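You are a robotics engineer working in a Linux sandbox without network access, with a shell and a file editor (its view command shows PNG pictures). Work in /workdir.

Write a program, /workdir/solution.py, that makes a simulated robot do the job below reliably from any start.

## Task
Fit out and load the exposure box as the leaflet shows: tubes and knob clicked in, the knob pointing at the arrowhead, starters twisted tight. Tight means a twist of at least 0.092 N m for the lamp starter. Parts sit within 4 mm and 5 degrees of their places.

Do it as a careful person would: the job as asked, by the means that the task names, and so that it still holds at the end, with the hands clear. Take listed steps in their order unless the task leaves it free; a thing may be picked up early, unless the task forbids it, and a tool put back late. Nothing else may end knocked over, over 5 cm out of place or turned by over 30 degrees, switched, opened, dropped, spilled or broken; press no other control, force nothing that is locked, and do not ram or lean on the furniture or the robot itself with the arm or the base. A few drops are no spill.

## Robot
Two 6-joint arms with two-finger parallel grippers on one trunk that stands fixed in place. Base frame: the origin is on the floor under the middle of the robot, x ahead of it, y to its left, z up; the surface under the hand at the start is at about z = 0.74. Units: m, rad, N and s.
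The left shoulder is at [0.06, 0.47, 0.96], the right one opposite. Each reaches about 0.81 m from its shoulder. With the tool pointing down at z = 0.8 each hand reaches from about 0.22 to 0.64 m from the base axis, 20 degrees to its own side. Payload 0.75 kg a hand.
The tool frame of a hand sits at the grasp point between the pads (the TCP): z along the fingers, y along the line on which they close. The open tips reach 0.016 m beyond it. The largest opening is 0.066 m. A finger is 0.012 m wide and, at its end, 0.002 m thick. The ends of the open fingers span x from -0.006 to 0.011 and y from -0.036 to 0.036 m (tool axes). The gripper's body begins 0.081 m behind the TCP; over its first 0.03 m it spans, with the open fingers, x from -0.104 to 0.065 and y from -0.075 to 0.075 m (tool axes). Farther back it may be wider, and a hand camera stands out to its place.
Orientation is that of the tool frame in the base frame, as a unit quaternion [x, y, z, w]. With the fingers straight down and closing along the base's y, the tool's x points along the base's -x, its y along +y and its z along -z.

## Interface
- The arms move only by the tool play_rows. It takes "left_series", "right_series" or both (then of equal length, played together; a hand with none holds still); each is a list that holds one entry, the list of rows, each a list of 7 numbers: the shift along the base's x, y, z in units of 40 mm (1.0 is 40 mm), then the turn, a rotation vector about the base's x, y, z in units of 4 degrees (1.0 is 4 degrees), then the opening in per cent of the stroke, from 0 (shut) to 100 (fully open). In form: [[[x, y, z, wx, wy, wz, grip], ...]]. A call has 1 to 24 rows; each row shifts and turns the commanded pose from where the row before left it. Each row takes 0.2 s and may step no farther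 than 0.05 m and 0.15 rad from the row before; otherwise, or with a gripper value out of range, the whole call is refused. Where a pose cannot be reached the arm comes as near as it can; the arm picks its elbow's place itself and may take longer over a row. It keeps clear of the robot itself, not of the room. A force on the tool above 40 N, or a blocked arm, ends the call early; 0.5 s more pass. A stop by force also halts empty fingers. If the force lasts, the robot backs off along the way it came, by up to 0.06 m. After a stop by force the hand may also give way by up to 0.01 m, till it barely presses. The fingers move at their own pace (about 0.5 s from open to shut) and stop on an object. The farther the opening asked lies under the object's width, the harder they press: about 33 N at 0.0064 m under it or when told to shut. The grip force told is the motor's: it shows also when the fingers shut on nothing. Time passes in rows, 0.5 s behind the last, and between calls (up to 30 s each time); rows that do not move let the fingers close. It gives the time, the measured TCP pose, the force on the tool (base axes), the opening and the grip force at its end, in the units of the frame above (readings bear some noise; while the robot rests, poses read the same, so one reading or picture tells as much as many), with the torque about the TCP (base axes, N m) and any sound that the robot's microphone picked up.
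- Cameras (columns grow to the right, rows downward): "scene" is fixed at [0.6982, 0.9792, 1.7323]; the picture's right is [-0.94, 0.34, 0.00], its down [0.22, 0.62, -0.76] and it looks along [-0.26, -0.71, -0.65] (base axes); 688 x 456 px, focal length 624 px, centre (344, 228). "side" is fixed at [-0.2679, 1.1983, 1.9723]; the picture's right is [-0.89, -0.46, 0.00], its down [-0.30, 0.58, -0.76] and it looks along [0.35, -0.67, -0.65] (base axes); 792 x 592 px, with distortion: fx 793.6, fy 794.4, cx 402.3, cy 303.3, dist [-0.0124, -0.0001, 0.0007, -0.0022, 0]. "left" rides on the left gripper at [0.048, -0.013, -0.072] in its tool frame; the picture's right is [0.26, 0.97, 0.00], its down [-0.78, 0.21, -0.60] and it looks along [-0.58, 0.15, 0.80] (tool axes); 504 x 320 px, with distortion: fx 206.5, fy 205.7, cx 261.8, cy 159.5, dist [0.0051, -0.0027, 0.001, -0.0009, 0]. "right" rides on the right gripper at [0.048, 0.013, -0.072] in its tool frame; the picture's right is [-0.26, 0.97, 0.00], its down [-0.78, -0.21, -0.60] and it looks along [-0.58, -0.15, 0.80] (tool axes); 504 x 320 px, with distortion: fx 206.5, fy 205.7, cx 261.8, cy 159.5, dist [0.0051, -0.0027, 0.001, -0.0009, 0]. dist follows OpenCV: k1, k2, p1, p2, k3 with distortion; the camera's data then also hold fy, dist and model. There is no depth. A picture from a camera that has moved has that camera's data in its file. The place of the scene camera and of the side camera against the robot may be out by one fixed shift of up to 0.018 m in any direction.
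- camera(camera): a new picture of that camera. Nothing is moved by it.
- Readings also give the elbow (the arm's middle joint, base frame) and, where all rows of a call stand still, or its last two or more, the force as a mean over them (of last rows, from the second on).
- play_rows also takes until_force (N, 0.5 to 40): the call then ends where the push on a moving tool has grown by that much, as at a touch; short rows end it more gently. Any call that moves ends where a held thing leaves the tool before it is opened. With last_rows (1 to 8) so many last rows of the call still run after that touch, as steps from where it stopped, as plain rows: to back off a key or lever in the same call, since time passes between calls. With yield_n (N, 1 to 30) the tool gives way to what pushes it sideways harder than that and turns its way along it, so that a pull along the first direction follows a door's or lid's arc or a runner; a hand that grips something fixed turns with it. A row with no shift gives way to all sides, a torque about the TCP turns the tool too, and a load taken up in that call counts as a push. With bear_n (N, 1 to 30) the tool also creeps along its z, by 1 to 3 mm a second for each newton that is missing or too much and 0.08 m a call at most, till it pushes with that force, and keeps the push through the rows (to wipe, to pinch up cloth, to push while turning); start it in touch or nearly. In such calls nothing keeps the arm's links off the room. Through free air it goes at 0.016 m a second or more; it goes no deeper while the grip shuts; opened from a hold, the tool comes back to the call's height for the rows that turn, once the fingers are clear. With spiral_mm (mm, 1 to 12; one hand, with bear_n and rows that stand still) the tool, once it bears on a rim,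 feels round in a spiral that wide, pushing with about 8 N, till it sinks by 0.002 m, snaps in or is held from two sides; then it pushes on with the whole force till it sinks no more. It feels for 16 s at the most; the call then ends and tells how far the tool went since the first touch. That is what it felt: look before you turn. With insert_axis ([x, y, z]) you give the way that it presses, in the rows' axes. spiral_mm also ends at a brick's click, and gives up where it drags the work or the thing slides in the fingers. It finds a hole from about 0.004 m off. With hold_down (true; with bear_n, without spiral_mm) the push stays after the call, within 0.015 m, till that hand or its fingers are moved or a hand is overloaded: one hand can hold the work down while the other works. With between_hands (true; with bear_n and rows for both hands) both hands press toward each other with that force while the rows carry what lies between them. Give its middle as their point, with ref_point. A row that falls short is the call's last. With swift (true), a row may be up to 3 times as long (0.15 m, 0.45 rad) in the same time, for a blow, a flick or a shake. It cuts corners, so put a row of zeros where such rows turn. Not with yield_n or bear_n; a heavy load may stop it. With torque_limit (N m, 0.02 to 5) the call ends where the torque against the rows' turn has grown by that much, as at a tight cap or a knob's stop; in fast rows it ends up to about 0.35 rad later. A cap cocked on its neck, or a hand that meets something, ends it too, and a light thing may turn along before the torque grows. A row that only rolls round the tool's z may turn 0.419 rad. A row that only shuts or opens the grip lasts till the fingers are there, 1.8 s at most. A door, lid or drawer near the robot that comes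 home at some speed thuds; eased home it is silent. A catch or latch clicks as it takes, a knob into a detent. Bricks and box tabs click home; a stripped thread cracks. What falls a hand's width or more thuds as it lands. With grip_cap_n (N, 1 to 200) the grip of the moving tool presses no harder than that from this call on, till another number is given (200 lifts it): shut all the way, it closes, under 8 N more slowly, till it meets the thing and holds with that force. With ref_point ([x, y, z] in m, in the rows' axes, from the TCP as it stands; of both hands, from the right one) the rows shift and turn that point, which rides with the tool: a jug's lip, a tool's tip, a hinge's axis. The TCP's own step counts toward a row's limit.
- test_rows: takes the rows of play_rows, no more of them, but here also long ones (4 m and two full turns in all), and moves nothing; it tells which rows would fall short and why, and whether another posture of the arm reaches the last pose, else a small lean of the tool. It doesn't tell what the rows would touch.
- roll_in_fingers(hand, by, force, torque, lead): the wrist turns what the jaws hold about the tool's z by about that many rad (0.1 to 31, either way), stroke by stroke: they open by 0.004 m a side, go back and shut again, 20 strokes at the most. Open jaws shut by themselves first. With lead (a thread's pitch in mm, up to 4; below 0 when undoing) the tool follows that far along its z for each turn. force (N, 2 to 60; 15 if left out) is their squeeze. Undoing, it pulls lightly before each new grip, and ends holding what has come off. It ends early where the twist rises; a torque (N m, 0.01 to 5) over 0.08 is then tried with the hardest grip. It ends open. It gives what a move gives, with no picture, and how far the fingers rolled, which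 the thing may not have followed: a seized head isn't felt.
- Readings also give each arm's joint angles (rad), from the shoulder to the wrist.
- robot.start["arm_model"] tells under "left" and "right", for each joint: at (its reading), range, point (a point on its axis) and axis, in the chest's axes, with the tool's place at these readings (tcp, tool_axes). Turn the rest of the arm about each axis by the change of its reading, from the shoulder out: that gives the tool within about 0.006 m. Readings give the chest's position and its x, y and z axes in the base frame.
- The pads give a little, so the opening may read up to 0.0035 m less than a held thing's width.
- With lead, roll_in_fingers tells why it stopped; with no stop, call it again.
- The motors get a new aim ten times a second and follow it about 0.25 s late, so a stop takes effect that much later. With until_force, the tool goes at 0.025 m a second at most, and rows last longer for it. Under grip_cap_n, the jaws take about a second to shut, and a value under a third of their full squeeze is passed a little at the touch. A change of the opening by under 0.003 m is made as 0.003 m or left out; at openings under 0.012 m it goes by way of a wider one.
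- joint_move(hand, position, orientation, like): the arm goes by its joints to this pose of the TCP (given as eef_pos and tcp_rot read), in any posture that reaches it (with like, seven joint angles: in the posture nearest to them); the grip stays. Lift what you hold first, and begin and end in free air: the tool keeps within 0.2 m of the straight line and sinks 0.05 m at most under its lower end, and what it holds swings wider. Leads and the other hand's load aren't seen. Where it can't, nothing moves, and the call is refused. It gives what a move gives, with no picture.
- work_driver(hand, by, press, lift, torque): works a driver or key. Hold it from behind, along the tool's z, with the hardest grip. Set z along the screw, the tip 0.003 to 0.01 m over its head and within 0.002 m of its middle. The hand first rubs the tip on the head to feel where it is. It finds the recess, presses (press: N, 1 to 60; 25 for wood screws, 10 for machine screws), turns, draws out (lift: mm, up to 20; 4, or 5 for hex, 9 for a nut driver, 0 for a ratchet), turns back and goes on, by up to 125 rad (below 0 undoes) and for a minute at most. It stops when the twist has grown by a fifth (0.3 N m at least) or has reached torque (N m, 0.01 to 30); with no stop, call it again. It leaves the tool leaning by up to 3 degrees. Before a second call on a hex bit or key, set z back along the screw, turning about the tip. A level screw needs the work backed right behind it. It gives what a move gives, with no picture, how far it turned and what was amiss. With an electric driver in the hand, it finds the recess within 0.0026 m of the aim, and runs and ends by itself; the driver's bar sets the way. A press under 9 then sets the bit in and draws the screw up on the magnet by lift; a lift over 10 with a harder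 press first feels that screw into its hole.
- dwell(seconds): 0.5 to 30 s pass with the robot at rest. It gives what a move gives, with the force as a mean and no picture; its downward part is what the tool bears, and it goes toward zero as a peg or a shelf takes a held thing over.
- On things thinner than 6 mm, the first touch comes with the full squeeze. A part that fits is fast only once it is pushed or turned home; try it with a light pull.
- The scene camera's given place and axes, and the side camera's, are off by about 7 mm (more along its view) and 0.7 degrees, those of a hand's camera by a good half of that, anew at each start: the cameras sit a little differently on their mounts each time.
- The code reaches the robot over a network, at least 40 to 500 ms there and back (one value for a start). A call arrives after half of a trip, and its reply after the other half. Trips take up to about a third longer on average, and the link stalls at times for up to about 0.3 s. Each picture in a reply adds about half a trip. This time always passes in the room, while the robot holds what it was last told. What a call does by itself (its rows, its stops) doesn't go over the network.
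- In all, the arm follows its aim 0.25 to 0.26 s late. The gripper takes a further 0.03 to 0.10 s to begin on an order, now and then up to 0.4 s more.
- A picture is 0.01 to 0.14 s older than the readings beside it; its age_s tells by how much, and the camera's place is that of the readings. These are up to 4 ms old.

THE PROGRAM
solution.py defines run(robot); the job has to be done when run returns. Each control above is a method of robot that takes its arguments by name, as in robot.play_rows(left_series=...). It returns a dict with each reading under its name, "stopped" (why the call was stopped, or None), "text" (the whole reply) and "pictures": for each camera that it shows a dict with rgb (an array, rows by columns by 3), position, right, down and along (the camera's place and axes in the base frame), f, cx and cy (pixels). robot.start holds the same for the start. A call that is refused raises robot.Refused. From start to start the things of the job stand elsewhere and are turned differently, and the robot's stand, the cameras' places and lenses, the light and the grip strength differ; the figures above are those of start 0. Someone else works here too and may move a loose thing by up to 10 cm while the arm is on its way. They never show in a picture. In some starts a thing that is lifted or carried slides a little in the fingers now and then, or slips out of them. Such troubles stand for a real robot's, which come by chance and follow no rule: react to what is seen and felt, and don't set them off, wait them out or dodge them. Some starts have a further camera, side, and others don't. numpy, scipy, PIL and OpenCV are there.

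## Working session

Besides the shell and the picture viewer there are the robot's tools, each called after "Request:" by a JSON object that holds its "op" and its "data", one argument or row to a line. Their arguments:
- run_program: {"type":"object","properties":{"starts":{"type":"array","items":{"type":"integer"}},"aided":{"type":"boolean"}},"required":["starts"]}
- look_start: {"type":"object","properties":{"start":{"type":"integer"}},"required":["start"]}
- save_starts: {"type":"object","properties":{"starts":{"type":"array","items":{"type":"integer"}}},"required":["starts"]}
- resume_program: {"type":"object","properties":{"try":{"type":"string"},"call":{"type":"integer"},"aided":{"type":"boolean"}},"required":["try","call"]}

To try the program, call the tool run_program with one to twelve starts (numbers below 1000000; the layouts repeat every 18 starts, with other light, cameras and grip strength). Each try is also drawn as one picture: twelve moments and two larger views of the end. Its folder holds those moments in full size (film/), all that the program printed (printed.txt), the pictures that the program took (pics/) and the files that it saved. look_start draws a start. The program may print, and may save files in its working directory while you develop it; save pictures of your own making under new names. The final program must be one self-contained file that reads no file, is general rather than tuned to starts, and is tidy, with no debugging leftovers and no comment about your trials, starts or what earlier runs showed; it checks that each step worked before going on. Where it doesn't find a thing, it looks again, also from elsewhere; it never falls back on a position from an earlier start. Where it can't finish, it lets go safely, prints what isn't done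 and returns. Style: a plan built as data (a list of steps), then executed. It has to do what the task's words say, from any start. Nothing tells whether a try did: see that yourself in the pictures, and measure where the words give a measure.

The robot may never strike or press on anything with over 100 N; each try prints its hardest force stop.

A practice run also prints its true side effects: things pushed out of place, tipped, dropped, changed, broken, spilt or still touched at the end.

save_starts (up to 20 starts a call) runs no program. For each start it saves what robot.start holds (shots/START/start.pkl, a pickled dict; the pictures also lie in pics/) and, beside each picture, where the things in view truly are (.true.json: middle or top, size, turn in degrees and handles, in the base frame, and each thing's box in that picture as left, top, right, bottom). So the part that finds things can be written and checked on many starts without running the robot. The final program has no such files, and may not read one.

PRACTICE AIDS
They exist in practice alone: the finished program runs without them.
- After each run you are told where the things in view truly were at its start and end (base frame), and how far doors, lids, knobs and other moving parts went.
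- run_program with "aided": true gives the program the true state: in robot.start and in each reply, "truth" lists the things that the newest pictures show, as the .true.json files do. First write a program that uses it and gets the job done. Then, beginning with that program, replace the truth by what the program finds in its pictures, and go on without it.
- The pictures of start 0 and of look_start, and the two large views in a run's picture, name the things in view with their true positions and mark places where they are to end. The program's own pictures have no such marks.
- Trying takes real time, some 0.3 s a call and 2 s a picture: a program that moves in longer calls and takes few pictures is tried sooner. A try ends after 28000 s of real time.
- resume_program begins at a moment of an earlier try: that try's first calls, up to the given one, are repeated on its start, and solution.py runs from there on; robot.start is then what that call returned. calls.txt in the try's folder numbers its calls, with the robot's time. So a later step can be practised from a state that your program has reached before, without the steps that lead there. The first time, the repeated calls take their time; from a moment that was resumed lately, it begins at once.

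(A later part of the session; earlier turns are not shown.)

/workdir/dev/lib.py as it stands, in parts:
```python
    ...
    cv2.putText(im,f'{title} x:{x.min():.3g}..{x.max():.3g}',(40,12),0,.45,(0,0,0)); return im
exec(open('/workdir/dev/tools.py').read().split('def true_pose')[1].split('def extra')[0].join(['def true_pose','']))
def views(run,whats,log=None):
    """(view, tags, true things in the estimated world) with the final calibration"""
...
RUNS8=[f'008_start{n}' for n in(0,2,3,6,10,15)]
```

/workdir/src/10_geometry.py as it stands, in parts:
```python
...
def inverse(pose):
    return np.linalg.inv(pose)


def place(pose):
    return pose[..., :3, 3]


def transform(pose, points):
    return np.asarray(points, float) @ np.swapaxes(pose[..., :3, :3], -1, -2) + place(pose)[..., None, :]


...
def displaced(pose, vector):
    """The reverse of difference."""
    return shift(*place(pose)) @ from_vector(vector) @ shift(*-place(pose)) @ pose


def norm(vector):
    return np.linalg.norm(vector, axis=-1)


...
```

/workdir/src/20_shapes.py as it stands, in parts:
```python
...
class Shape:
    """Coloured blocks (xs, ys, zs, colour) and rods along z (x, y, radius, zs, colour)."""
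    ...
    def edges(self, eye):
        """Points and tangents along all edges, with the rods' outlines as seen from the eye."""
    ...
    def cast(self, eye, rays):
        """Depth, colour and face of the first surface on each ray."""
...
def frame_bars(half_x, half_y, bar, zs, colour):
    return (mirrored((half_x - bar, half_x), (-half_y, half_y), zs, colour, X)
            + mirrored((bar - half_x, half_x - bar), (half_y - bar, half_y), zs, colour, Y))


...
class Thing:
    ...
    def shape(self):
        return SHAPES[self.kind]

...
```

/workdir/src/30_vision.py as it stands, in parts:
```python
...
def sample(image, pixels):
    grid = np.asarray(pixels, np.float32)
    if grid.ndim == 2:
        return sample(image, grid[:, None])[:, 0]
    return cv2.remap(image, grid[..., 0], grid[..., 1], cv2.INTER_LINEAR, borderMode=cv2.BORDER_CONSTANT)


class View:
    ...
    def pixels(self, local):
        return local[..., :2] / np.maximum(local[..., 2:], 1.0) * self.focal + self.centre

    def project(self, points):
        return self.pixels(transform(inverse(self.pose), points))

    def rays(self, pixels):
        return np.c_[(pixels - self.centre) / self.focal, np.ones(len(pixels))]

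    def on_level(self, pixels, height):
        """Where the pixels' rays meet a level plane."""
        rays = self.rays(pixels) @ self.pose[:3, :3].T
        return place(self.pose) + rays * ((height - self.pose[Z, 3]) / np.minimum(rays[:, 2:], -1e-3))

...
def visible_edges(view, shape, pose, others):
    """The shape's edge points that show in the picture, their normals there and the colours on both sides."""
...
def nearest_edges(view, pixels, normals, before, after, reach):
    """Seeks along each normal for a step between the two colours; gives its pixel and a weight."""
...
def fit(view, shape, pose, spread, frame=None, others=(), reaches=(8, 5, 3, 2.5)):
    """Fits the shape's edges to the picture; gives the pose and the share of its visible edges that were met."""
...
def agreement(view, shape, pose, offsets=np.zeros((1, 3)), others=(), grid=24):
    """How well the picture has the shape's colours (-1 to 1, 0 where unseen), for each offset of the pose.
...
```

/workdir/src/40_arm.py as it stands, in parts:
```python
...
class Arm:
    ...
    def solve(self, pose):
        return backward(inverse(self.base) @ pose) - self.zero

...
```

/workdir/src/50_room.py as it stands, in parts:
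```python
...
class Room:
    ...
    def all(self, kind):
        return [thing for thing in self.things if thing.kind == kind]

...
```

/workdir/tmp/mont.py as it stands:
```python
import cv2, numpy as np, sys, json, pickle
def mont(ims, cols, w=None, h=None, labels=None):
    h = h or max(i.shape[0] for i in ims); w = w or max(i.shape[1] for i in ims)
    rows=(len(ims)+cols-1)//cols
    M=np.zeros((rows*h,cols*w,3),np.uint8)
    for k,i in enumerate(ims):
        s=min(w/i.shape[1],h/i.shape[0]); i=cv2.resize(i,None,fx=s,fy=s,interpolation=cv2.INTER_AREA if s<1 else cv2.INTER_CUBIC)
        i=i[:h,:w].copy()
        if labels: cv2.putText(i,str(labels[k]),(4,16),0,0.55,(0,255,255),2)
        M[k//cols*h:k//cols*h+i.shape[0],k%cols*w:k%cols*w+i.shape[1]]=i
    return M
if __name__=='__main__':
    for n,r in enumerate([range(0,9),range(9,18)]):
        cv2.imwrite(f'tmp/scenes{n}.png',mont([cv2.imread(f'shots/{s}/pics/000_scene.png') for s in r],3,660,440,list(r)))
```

View /workdir/tmp/a.png

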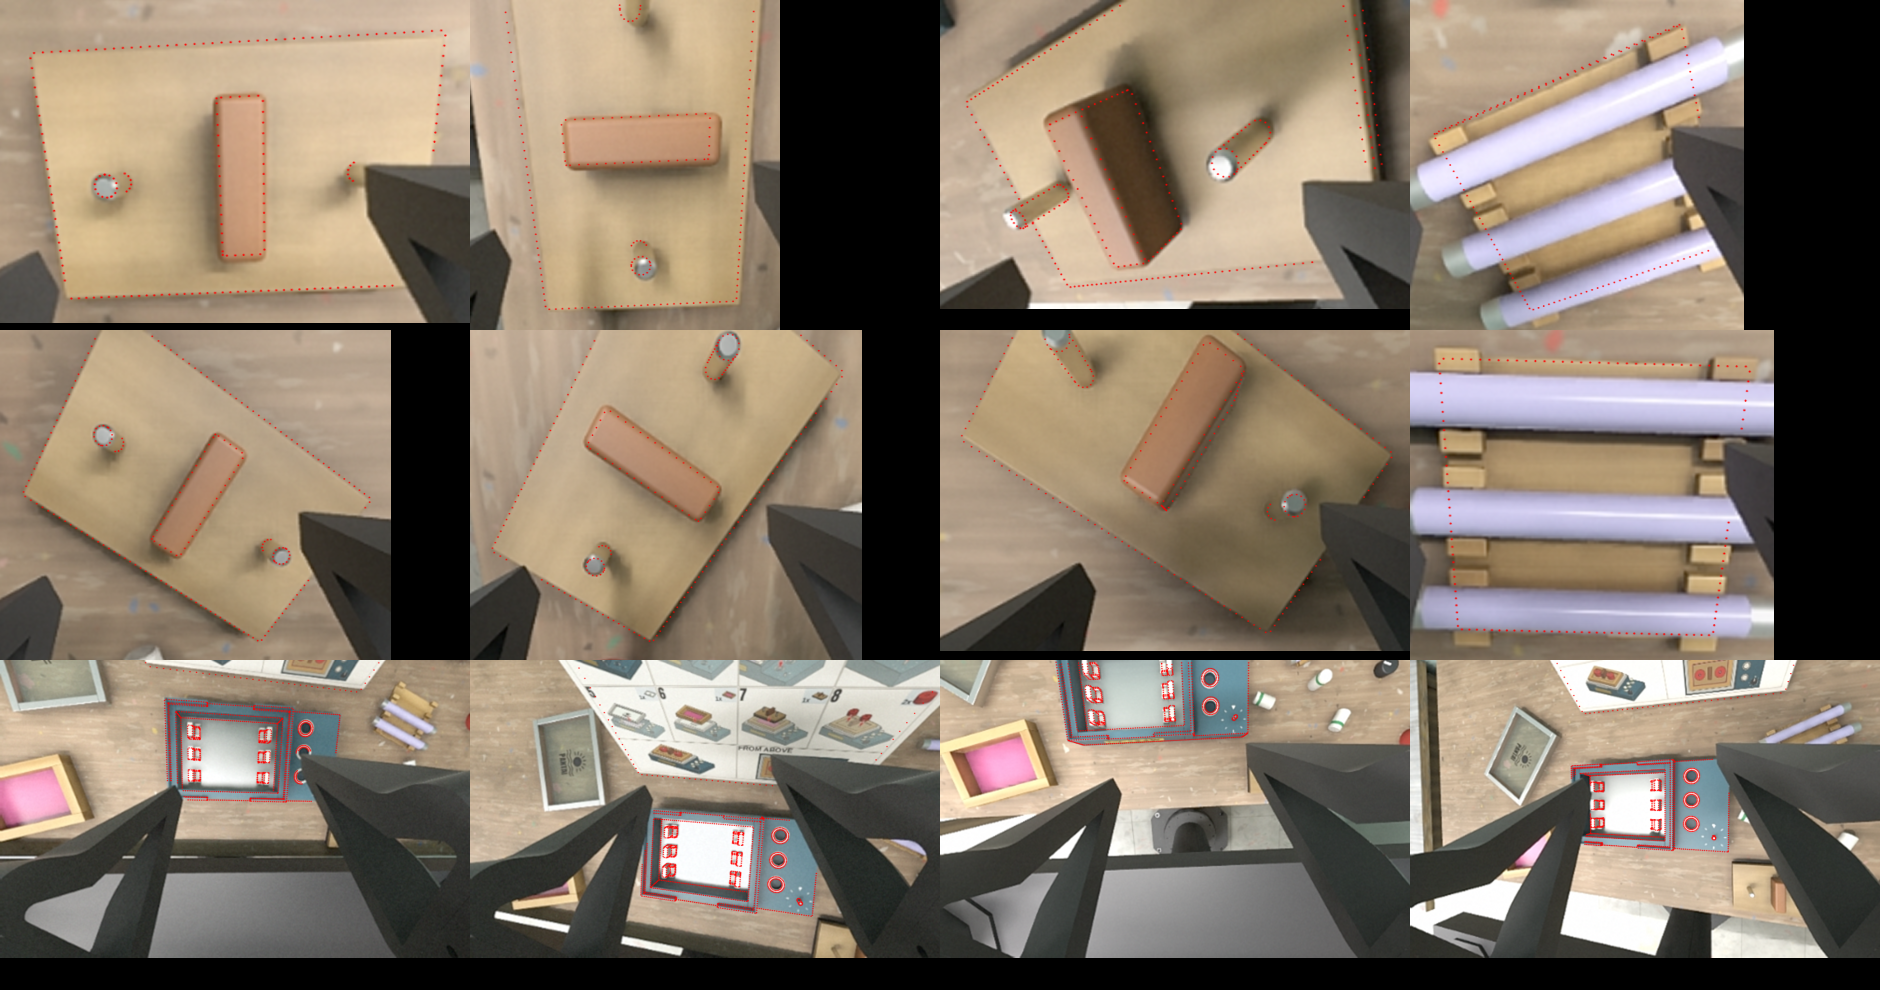

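```bash
cd /workdir && cat > tmp/t6.py <<'E'
import sys; sys.path.insert(0,'/workdir/dev')
from lib import *
V=[x for run in RUNS8 for x in views(run,('pad','knob','tube','starter','survey','box','first'))]
def mk(kind,G):
    g=type('G',(),G)
    if kind=='pad': return Shape([((-43,43),(-69,69),(0,g.f),'dark'),((-43,43),(-69,69),(g.f,g.t),'wood'),((-g.hx,g.hx),(-g.hy,g.hy),(g.t,50),'brown')],[(0,y,g.pr,(g.t,g.pz),'steel') for y in(-g.py,g.py)])
    if kind=='knob': return Shape([((g.x0,g.x1),(-g.w,g.w),(g.h,g.h+.5),'white')],[(0,0,g.r,(0,g.h),'dark')],step=1.5)
    if kind=='glass': return Shape(frame_bars(78,104,g.w,(0,18),'steel'),[(g.sx,0,g.sr,(g.z-.2,g.z),'dark')])
    if kind=='screen': return Shape(frame_bars(63.5,89.5,g.w,(0,28),'wood')+[((g.w-63.5,63.5-g.w),(g.w-89.5,89.5-g.w),(0,g.z),'pink')])
    if kind=='starter': return Shape(rods=[(0,0,g.r,(-18,g.a),'white'),(0,0,g.r,(g.a,g.b),'green'),(0,0,g.r,(g.b,g.h),'white')],step=1.5)
    if kind=='weight': return Shape(rods=[(0,0,g.R,(0,20),'red'),(0,0,g.r,(19.6,20.01),'hole')],step=2)
for kind,G,far in(('pad',dict(f=12.1,t=24.1,hx=24.6,hy=7.1,pr=3.6,pz=49.1,py=42.7),260),('knob',dict(x0=0.1,x1=14.5,w=1.7,h=16.1,r=15),220),('glass',dict(w=11.6,sx=11.5,sr=11.1,z=5),400),('screen',dict(w=18.1,z=3),400),('starter',dict(r=10.5,a=6.4,b=12,h=18),190),('weight',dict(R=22,r=4.5),230)):
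    E=[[v,x.pose] for v,t,T in V for x in T if x.kind==kind and norm(x.middle-place(v.pose))<far and agreement(v,x.shape,x.pose)[1]>.7][:24]; keys=list(G)
    for it in range(8):
        sh=mk(kind,G); sh2=[mk(kind,dict(G,**{k:G[k]+1e-3})) for k in keys]; H=np.eye(len(keys))/4; g=np.zeros(len(keys)); S=[]
        for e in E:
            v=e[0]; e[1],s=fit(v,sh,e[1],(2,2,.3,.003,.003,.03),reaches=(4,3)); M=inverse(v.pose)@e[1]; S.append(s)
            P,px,n,a,b=visible_edges(v,sh,e[1],()); goal,q=nearest_edges(v,px,n,a,b,3); eye=place(inverse(M)); A=sh.edges(eye)[0]
            idx=[np.abs(A-p).sum(1).argmin() for p in P]; r=((goal-px)*n).sum(1)
            Jg=np.array([((v.pixels(transform(M,s2.edges(eye)[0][idx]))-px)*n).sum(1)/1e-3 for s2 in sh2]).T
            Jp=np.array([((v.project(transform(displaced(e[1],d*1e-4),P))-px)*n).sum(1)/1e-4 for d in np.eye(6)]).T
            w=q/(1+r**2)**2; A=Jp.T@(Jp*w[:,None])+np.diag(1/np.array([2,2,.3,.003,.003,.03])**2); B=Jp.T@(Jg*w[:,None])
            H+=Jg.T@(Jg*w[:,None])-B.T@np.linalg.solve(A,B); g+=Jg.T@(w*r)-B.T@np.linalg.solve(A,Jp.T@(w*r))
        for k,d in zip(keys,np.linalg.solve(H,g)): G[k]+=d
    print(kind,len(E),np.mean(S).round(2),{k:round(float(x),1) for k,x in G.items()})
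C={}
for v,t,T in V:
    px=np.random.uniform(0,1,(6000,2))*v.size; px=px[sample(v.free,px)>.99]; lab=[]
    for d in((0,0),(2,0),(-2,0),(0,2),(0,-2)):
        R=v.rays(px+d); D=np.full(len(px),1e5); L=np.full(len(px),'',object); P=v.on_level(px+d,0); bx=[x for x in T if x.kind=='box']
        L[(P[:,0]>300)&(P[:,0]<520)&(abs(P[:,1])<500)]='table'
        for x in T:
            M=inverse(x.pose)@v.pose; dd,c,f=x.shape.cast(place(M),R@M[:3,:3].T); h=dd<D; D[h]=dd[h]; L[h]=[x.kind+':'+n for n in c[h]]
            if x.kind=='glass':
                l=transform(inverse(x.pose),P); L[(L=='table')&(abs(l[:,0])<70)&(abs(l[:,1])<95)]='glass:pane'
        lab.append(L)
    ok=np.all([l==lab[0] for l in lab],0); f=np.log(np.maximum(sample(cv2.GaussianBlur(v.rgb,(0,0),.8),px),0)+4); f=np.c_[f[:,0]-f[:,1],f[:,2]-f[:,1],f[:,1]]
    for n in set(lab[0][ok])-{''}: C.setdefault(n,[]).append(f[ok&(lab[0]==n)])
C={k:np.vstack(x) for k,x in C.items()}; pickle.dump(C,open('tmp/colours.pkl','wb'))
for k in sorted(C): print(k,len(C[k]),*np.percentile(C[k],[5,50,95],axis=0).T)
E
python tmp/t6.py
```

```text
pad 17 0.26 {'f': 10.7, 't': 23.0, 'hx': 24.0, 'hy': 6.5, 'pr': 3.3, 'pz': 52.0, 'py': 43.1}
knob 3 0.63 {'x0': 0.7, 'x1': 13.5, 'w': 1.6, 'h': 16.6, 'r': 14.9}
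glass 8 0.52 {'w': 9.1, 'sx': 12.1, 'sr': 11.1, 'z': 3.2}
screen 10 0.38 {'w': 17.8, 'z': 2.6}
starter 10 0.71 {'r': 10.6, 'a': 6.0, 'b': 11.9, 'h': 17.8}
weight 10 0.86 {'R': 22.4, 'r': 4.5}
box:steel 56783 [-0.12 -0.02  0.03] [-0.09 -0.03  0.01] [4.31 5.07 5.55]
box:teal 119668 [-0.46 -0.35 -0.15] [-0.    0.08  0.13] [3.61 4.43 4.93]
box:white 8914 [-0.06  0.01  0.06] [-0.11 -0.06 -0.02] [4.16 5.05 5.51]
glass:dark 100 [-0.06  0.02  0.07] [-0.18 -0.07 -0.  ] [3.69 3.95 4.36]
glass:pane 747 [-0.02  0.03  0.07] [-0.23 -0.19 -0.12] [4.45 4.79 5.01]
glass:steel 5757 [-0.08  0.05  0.19] [-0.24 -0.11 -0.03] [4.19 4.71 5.27]
knob:dark 721 [-0.09 -0.    0.18] [-0.23 -0.04  0.  ] [3.32 3.93 4.58]
knob:white 9 [-0.1  -0.02  0.08] [-0.2  -0.03 -0.02] [3.36 3.56 4.99]
leaflet:paper 84801 [-0.17  0.02  0.28] [-0.37 -0.06  0.02] [4.28 5.23 5.53]
pad:brown 2004 [0.26 0.38 0.5 ] [-0.6  -0.38 -0.2 ] [3.48 4.49 4.94]
pad:dark 473 [0.03 0.12 0.21] [-0.3  -0.18 -0.06] [2.89 3.59 4.48]
pad:steel 268 [-0.06  0.18  0.23] [-0.45 -0.38 -0.02] [4.21 4.63 5.18]
pad:wood 19056 [0.13 0.17 0.24] [-0.43 -0.34 -0.21] [4.14 4.93 5.2 ]
rest:wood 5537 [0.18 0.23 0.29] [-0.54 -0.44 -0.24] [4.07 4.69 5.05]
screen:pink 4713 [0.38 0.66 0.82] [0.12 0.31 0.4 ] [4.2  4.65 5.11]
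screen:wood 8110 [0.15 0.25 0.58] [-0.63 -0.43 -0.26] [3.78 4.76 5.32]
starter:green 132 [-0.88 -0.54  0.02] [-0.53 -0.38 -0.09] [4.4  4.96 5.35]
starter:white 3023 [-0.04  0.02  0.11] [-0.2  -0.07 -0.02] [4.42 5.25 5.55]
table 127350 [0.12 0.17 0.22] [-0.27 -0.22 -0.16] [4.4  4.85 5.09]
tube:lilac 6477 [0.   0.03 0.13] [0.05 0.19 0.22] [4.35 5.09 5.36]
tube:steel 1201 [-0.07  0.04  0.17] [-0.21 -0.1  -0.  ] [4.26 4.71 5.32]
weight:hole 37 [0.67 1.13 1.88] [-0.22 -0.16 -0.03] [1.68 3.48 4.66]
weight:red 3677 [0.66 1.   1.1 ] [-0.26 -0.16 -0.05] [3.28 4.13 4.71]
```

```bash
cd /workdir; ls; wc -l src/* dev/*.py
```

```text
build.sh
dev
pics
runs
shots
solution.py
src
start0
tmp
  131 src/10_geometry.py
  163 src/20_shapes.py
  241 src/30_vision.py
  136 src/40_arm.py
   82 src/50_room.py
   75 src/60_motion.py
   45 dev/base0.py
   22 dev/boxgeo.py
   21 dev/e2.py
   21 dev/e3.py
   38 dev/e4.py
   52 dev/e5.py
   16 dev/e6.py
   33 dev/e7.py
   30 dev/kin.py
   55 dev/lib.py
   26 dev/logs.py
   50 dev/mock.py
   15 dev/rec.py
   39 dev/tools.py
  120 dev/vis0.py
 1411 total
```

```bash
cd /workdir; cat src/10_geometry.py src/20_shapes.py
```

```text
"""Fits out and loads the exposure box.

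Lengths are in mm and angles in rad. Poses are 4x4 matrices in the room frame, which has the axes of the
robot's base and its origin at the height of the table top.
"""
from dataclasses import dataclass, field
from functools import cached_property
from itertools import product

import cv2
import numpy as np
from scipy.optimize import least_squares
from scipy.spatial.transform import Rotation

# ---------------------------------------------------------------------------------------------------------------
# Geometry and kinematics
# ---------------------------------------------------------------------------------------------------------------

DEG = np.pi / 180
X, Y, Z = range(3)
UP = np.array([0.0, 0.0, 1.0])
TABLE_HEIGHT = 740.0

UPPER_ARM, FOREARM, WRIST_TO_TCP, ELBOW_SET = 305.94, 300.0, 199.7, np.arctan2(60, 300)
JOINT_LOW = np.array([-2.9, -1.7, 0.40, -2.9, 0.2, -2.95])
JOINT_HIGH = np.array([2.9, 1.2, 2.95, 2.9, 2.1, 2.95])


def shift(x=0.0, y=0.0, z=0.0):
    """Translation; like turn, it gives a stack of poses for array arguments."""
    offset = np.stack(np.broadcast_arrays(x, y, z), -1)
    pose = np.tile(np.eye(4), offset.shape[:-1] + (1, 1))
    pose[..., :3, 3] = offset
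    return pose


def turn(axis, angle):
    angle = np.asarray(angle, float)
    i, j = (axis + 1) % 3, (axis + 2) % 3
    pose = np.tile(np.eye(4), angle.shape + (1, 1))
    pose[..., i, i] = pose[..., j, j] = np.cos(angle)
    pose[..., j, i], pose[..., i, j] = np.sin(angle), -np.sin(angle)
    return pose


def inverse(pose):
    return np.linalg.inv(pose)


def place(pose):
    return pose[..., :3, 3]


def transform(pose, points):
    return np.asarray(points, float) @ np.swapaxes(pose[..., :3, :3], -1, -2) + place(pose)[..., None, :]


def from_vector(vector):
    """Pose from a shift and a rotation vector."""
    pose = shift(*vector[:3])
    pose[:3, :3] = Rotation.from_rotvec(vector[3:]).as_matrix()
    return pose


def to_vector(pose):
    return np.concatenate([place(pose), Rotation.from_matrix(pose[..., :3, :3]).as_rotvec()], -1)


def difference(goal, pose):
    """Shift and rotation vector, in the room's axes, that take pose to goal."""
    vector = to_vector(goal @ inverse(pose))
    vector[..., :3] = place(goal) - place(pose)
    return vector


def displaced(pose, vector):
    """The reverse of difference."""
    return shift(*place(pose)) @ from_vector(vector) @ shift(*-place(pose)) @ pose


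def norm(vector):
    return np.linalg.norm(vector, axis=-1)


def unit(vector):
    return vector / np.maximum(norm(vector), 1e-9)[..., None]


def angle_between(a, b):
    return np.arccos(np.clip((unit(a) * unit(b)).sum(-1), -1, 1))


def circle(count):
    return np.arange(count) * 2 * np.pi / count


def combine(first, second):
    """Every product of a pose of the first stack with one of the second."""
    return (first.reshape(-1, 1, 4, 4) @ second.reshape(1, -1, 4, 4)).reshape(-1, 4, 4)


def forward(joints):
    """Pose of the tool in the shoulder's frame."""
    q = np.moveaxis(joints, -1, 0)
    return (turn(Z, q[0]) @ turn(Y, q[1] + ELBOW_SET) @ shift(z=UPPER_ARM) @ turn(Y, q[2] - ELBOW_SET)
            @ shift(z=FOREARM) @ turn(Z, q[3]) @ turn(Y, q[4]) @ turn(Z, q[5]) @ shift(z=WRIST_TO_TCP))


def backward(pose):
    """Joints for a tool pose in the shoulder's frame; beyond reach they come out with the elbow straight."""
    wrist = place(pose) - WRIST_TO_TCP * pose[..., :3, Z]
    span = np.minimum(norm(wrist), UPPER_ARM + FOREARM)
    yaw = np.arctan2(wrist[..., Y], wrist[..., X])
    pitch = np.arctan2(norm(wrist[..., :2]), wrist[..., Z])
    skew = UPPER_ARM ** 2 - FOREARM ** 2
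    upper = pitch - np.arccos(np.clip((span ** 2 + skew) / (2 * UPPER_ARM * span), -1, 1)) - ELBOW_SET
    fore = pitch + np.arccos(np.clip((span ** 2 - skew) / (2 * FOREARM * span), -1, 1))
    rest = turn(Y, -fore) @ turn(Z, -yaw) @ pose
    return np.stack([yaw, upper, fore - upper, np.arctan2(rest[..., Y, Z], rest[..., X, Z]),
                     np.arccos(np.clip(rest[..., Z, Z], -1, 1)), np.arctan2(rest[..., Z, Y], -rest[..., Z, X])], -1)


def joint_margin(joints):
    return np.minimum(joints - JOINT_LOW, JOINT_HIGH - joints).min(-1)


def jacobian(joints):
    return difference(forward(joints + 1e-6 * np.eye(6)), forward(joints)).T / 1e-6


DOWN = turn(Y, np.pi)
# ---------------------------------------------------------------------------------------------------------------
# Models of the things
# ---------------------------------------------------------------------------------------------------------------


class Shape:
    """Coloured blocks (xs, ys, zs, colour) and rods along z (x, y, radius, zs, colour)."""

    def __init__(self, blocks=(), rods=(), step=3.0):
        spans = np.sort(np.array([block[:3] for block in blocks], float).reshape(-1, 3, 2))
        self.low, self.high = spans[..., 0], spans[..., 1]
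        self.rods = np.array([(x, y, r, *zs) for x, y, r, zs, _ in rods], float).reshape(-1, 5)
        self.colours = np.array([solid[-1] for solid in (*blocks, *rods)] + ['none'])
        self.step = step
        points, tangents = [], []
        for span, axis, i, j in product(spans, range(3), (0, 1), (0, 1)):
            run = self.spread(*span[axis])
            edge = np.tile(np.roll([0, span[(axis + 1) % 3, i], span[(axis + 2) % 3, j]], axis), (len(run), 1))
            edge[:, axis] = run
            points.append(edge)
            tangents.append(np.tile(np.eye(3)[axis], (len(run), 1)))
        for x, y, radius, bottom, top in self.rods:
            angles = circle(int(9 * radius / step) + 4)
            for z in (bottom, top) if top - bottom > 1 else (top,):
                points.append(np.c_[x + radius * np.cos(angles), y + radius * np.sin(angles), z + 0 * angles])
                tangents.append(np.c_[-np.sin(angles), np.cos(angles), 0 * angles])
        self.points, self.tangents = np.vstack(points), np.vstack(tangents)
        self.corners = np.array(list(product(*zip(self.points.min(0), self.points.max(0)))))
        self.middle = self.corners.mean(0)
        self.radius = norm(self.points - self.middle).max()

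    def spread(self, low, high):
        count = int((high - low) / self.step + 0.5)
        return low + (np.arange(count) + 0.5) * (high - low) / max(count, 1)

    def edges(self, eye):
        """Points and tangents along all edges, with the rods' outlines as seen from the eye."""
        points, tangents = [self.points], [self.tangents]
        for (x, y, radius, bottom, top), side in product(self.rods, (-1, 1)):
            away = eye[:2] - (x, y)
            angle = np.arctan2(away[Y], away[X]) + side * np.arccos(radius / max(radius, norm(away)))
            run = np.outer(self.spread(bottom, top), UP)
            points.append(run + (x + radius * np.cos(angle), y + radius * np.sin(angle), 0))
            tangents.append(0 * run + UP)
        return np.vstack(points), np.vstack(tangents)

    def cast(self, eye, rays):
        """Depth, colour and face of the first surface on each ray."""
        rays = np.where(np.abs(rays) < 1e-9, 1e-9, rays)
        a, b = (self.low - eye) / rays[:, None], (self.high - eye) / rays[:, None]
        entries = np.minimum(a, b)
        enter, leave, faces = [entries.max(2)], [np.maximum(a, b).min(2)], [entries.argmax(2)]
        away, square = eye[:2] - self.rods[:, :2], (rays[:, :2] ** 2).sum(1)[:, None]
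        closest = -(rays[:, :2] @ away.T) / square
        chord = np.sqrt(np.maximum(closest ** 2 - ((away ** 2).sum(1) - self.rods[:, 2] ** 2) / square, 0))
        a, b = (self.rods[:, 3] - eye[Z]) / rays[:, 2:], (self.rods[:, 4] - eye[Z]) / rays[:, 2:]
        enter = np.hstack(enter + [np.maximum(closest - chord, np.minimum(a, b))])
        leave = np.hstack(leave + [np.minimum(closest + chord, np.maximum(a, b))])
        faces = np.hstack(faces + [np.where(np.minimum(a, b) > closest - chord, Z, 3)])
        depths = np.where((enter < leave) & (enter > 0), enter, 1e6)
        rows, first = np.arange(len(rays)), depths.argmin(1)
        missed = depths[rows, first] == 1e6
        return depths[rows, first], self.colours[np.where(missed, -1, first)], np.where(missed, -1, faces[rows, first])

    def distance(self, points):
        """Signed distance of the points from the surface."""
        points = points[:, None]
        blocks = np.maximum(self.low - points, points - self.high)
        rods = np.stack([norm(points[..., :2] - self.rods[:, :2]) - self.rods[:, 2],
                         np.maximum(self.rods[:, 3] - points[..., Z], points[..., Z] - self.rods[:, 4])], -1)
        return np.hstack([norm(np.maximum(out, 0)) + np.minimum(out.max(2), 0) for out in (blocks, rods)]).min(1)


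def mirrored(xs, ys, zs, colour, axis, about=0.0):
    spans = [xs, ys, zs]
    spans[axis] = [2 * about - value for value in spans[axis]]
    return [(xs, ys, zs, colour), (*spans, colour)]


def frame_bars(half_x, half_y, bar, zs, colour):
    return (mirrored((half_x - bar, half_x), (-half_y, half_y), zs, colour, X)
            + mirrored((bar - half_x, half_x - bar), (half_y - bar, half_y), zs, colour, Y))


WELL_Y, LEDGE_Z, PANEL_Z = 49.0, 48.0, 36.7
CLIP_XS, SOCKET_XS, SOCKET_Y, SHAFT = (-40.0, 0.0, 40.0), (-35.0, 10.0, 55.0), -93.0, (-58.0, -134.0)
PIN_X = 42.7


def box_shape():
    """The origin is under the middle of the box; the panel is at its -y end and the arrowhead points along x."""
    half = [((-68, 68), (143, 159), (0, LEDGE_Z), 'teal'), ((-84, 84), (154, 159), (LEDGE_Z, 54), 'teal')]
    half += mirrored((79, 84), (89, 154), (LEDGE_Z, 54), 'teal', X)
    for x in CLIP_XS:
        half += [((x - 10.3, x + 10.3), (117.7, 126.4), (11, 33), 'white'),
                 ((x - 9, x + 9), (107, 117), (11, 14), 'white')]
        half += mirrored((x + 8.5, x + 10.3), (107, 117), (11, 24.6), 'white', X, x)
    blocks = [((-84, 84), (-159, -61), (0, PANEL_Z), 'teal'), ((-68, 68), (-45, 143), (0, 11), 'steel')]
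    blocks += mirrored((68, 84), (-61, 159), (0, LEDGE_Z), 'teal', X)
    blocks += [block for solid in half for block in mirrored(*solid, Y, WELL_Y)]
    rods = [(*SHAFT, 3, (PANEL_Z, PANEL_Z + 12), 'steel')]
    for x in SOCKET_XS:
        rods += [(x, SOCKET_Y, 14.5, (PANEL_Z, PANEL_Z + 0.5), 'white'),
                 (x, SOCKET_Y, 10.8, (PANEL_Z, PANEL_Z + 0.51), 'teal')]
    return Shape(blocks, rods, step=4.0)


SHAPES = {
    'box': box_shape(),
    'leaflet': Shape([((-1, 0), (-210, 210), (0, 328), 'paper')], step=12.0),
    'stand': Shape([((-300, 150), (-750, 750), (0, 80), 'dark')],
                   [(60, y, 75, (80, 260), 'dark') for y in (-470, 470)], step=50.0),
    'rest': Shape([((-50, 50), (-51.5, 51.5), (0, 4), 'wood')]),
    'tube': Shape(rods=[(0, 0, 8, (-68, -58), 'steel'), (0, 0, 8, (-58, 58), 'lilac'), (0, 0, 8, (58, 68), 'steel')],
                  step=2.0),
    'starter': Shape(rods=[(0, 0, 10.5, (-18, 6.4), 'white'), (0, 0, 10.5, (6.4, 12), 'green'),
                           (0, 0, 10.5, (12, 18), 'white')], step=1.5),
    'knob': Shape([((0, 14.5), (-1.7, 1.7), (16, 16.5), 'white')], [(0, 0, 15, (0, 16), 'dark')], step=1.5),
    'glass': Shape(frame_bars(78, 104, 11.5, (0, 18), 'steel'), [(11.5, 0, 11, (4.8, 5), 'dark')]),
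    'screen': Shape(frame_bars(63.5, 89.5, 18, (0, 28), 'wood') + [((-45.5, 45.5), (-71.5, 71.5), (0, 3), 'pink')]),
    'pad': Shape([((-43, 43), (-69, 69), (0, 12), 'dark'), ((-43, 43), (-69, 69), (12, 24), 'wood'),
                  ((-23.5, 23.5), (-6.8, 6.8), (24, 50), 'brown')],
                 [(0, y, 3.5, (24, 49), 'steel') for y in (-PIN_X, PIN_X)]),
    'weight': Shape(rods=[(0, 0, 22, (0, 20), 'red'), (0, 0, 4.5, (19.6, 20.01), 'hole')], step=2.0),
}


@dataclass(eq=False)
class Thing:
    kind: str
    pose: np.ndarray
    fitted: bool = False

    @property
    def shape(self):
        return SHAPES[self.kind]

    @property
    def middle(self):
        return transform(self.pose, [self.shape.middle])[0]


# Outline of the +y finger in the tool frame, with y counted from its pad.
FINGER_TIP = np.array([[8.3, 0.4, 17.2], [-1.5, 0.0, 15.4]])
FINGER_WAIST = np.array([[15.6, 17.6, -20.0], [-14.3, 3.5, -20.0]])
FINGER_ROOT = np.array([[20.0, 27.0, -45.0], [20.0, 6.0, -50.0], [-26.0, 6.5, -55.0], [-26.0, 27.0, -55.0]])
KNUCKLE = np.array([[26 + 7.5 * np.cos(a), y, -55 + 7.5 * np.sin(a)] for a in circle(12) for y in (6, 24)]
                   + [[x, y, -64] for x in (-30, 28) for y in (6, 24)])


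def on_finger(points, gap, side):
    return (points + (0, gap / 2, 0)) * (1, side, 1)


def hand_spheres(gap):
    """Centres and radii of spheres that stand for the hand, in the tool frame."""
    finger = np.array([(x, y, z) for z in (16, 10, 3, -5, -14, -24, -36, -50)
                       for x in np.linspace(0.36 * z - 7.5, 11.7 - 0.2 * z, 3) for y in (0, 9.2 - 0.43 * z)])
    fingers = [(*point, 0) for side in (-1, 1) for point in on_finger(finger, gap, side)]
    body = [(x, y, -96, 20) for x in np.linspace(-89, 50, 7) for y in np.linspace(-60, 60, 6)]
    rest = [(55, -13, -78, 27), (55, 13, -78, 27), (0, 0, -145, 50), (0, 0, -200, 50)]
    spheres = np.array(fingers + body + rest, float)
    return spheres[:, :3], spheres[:, 3]
```

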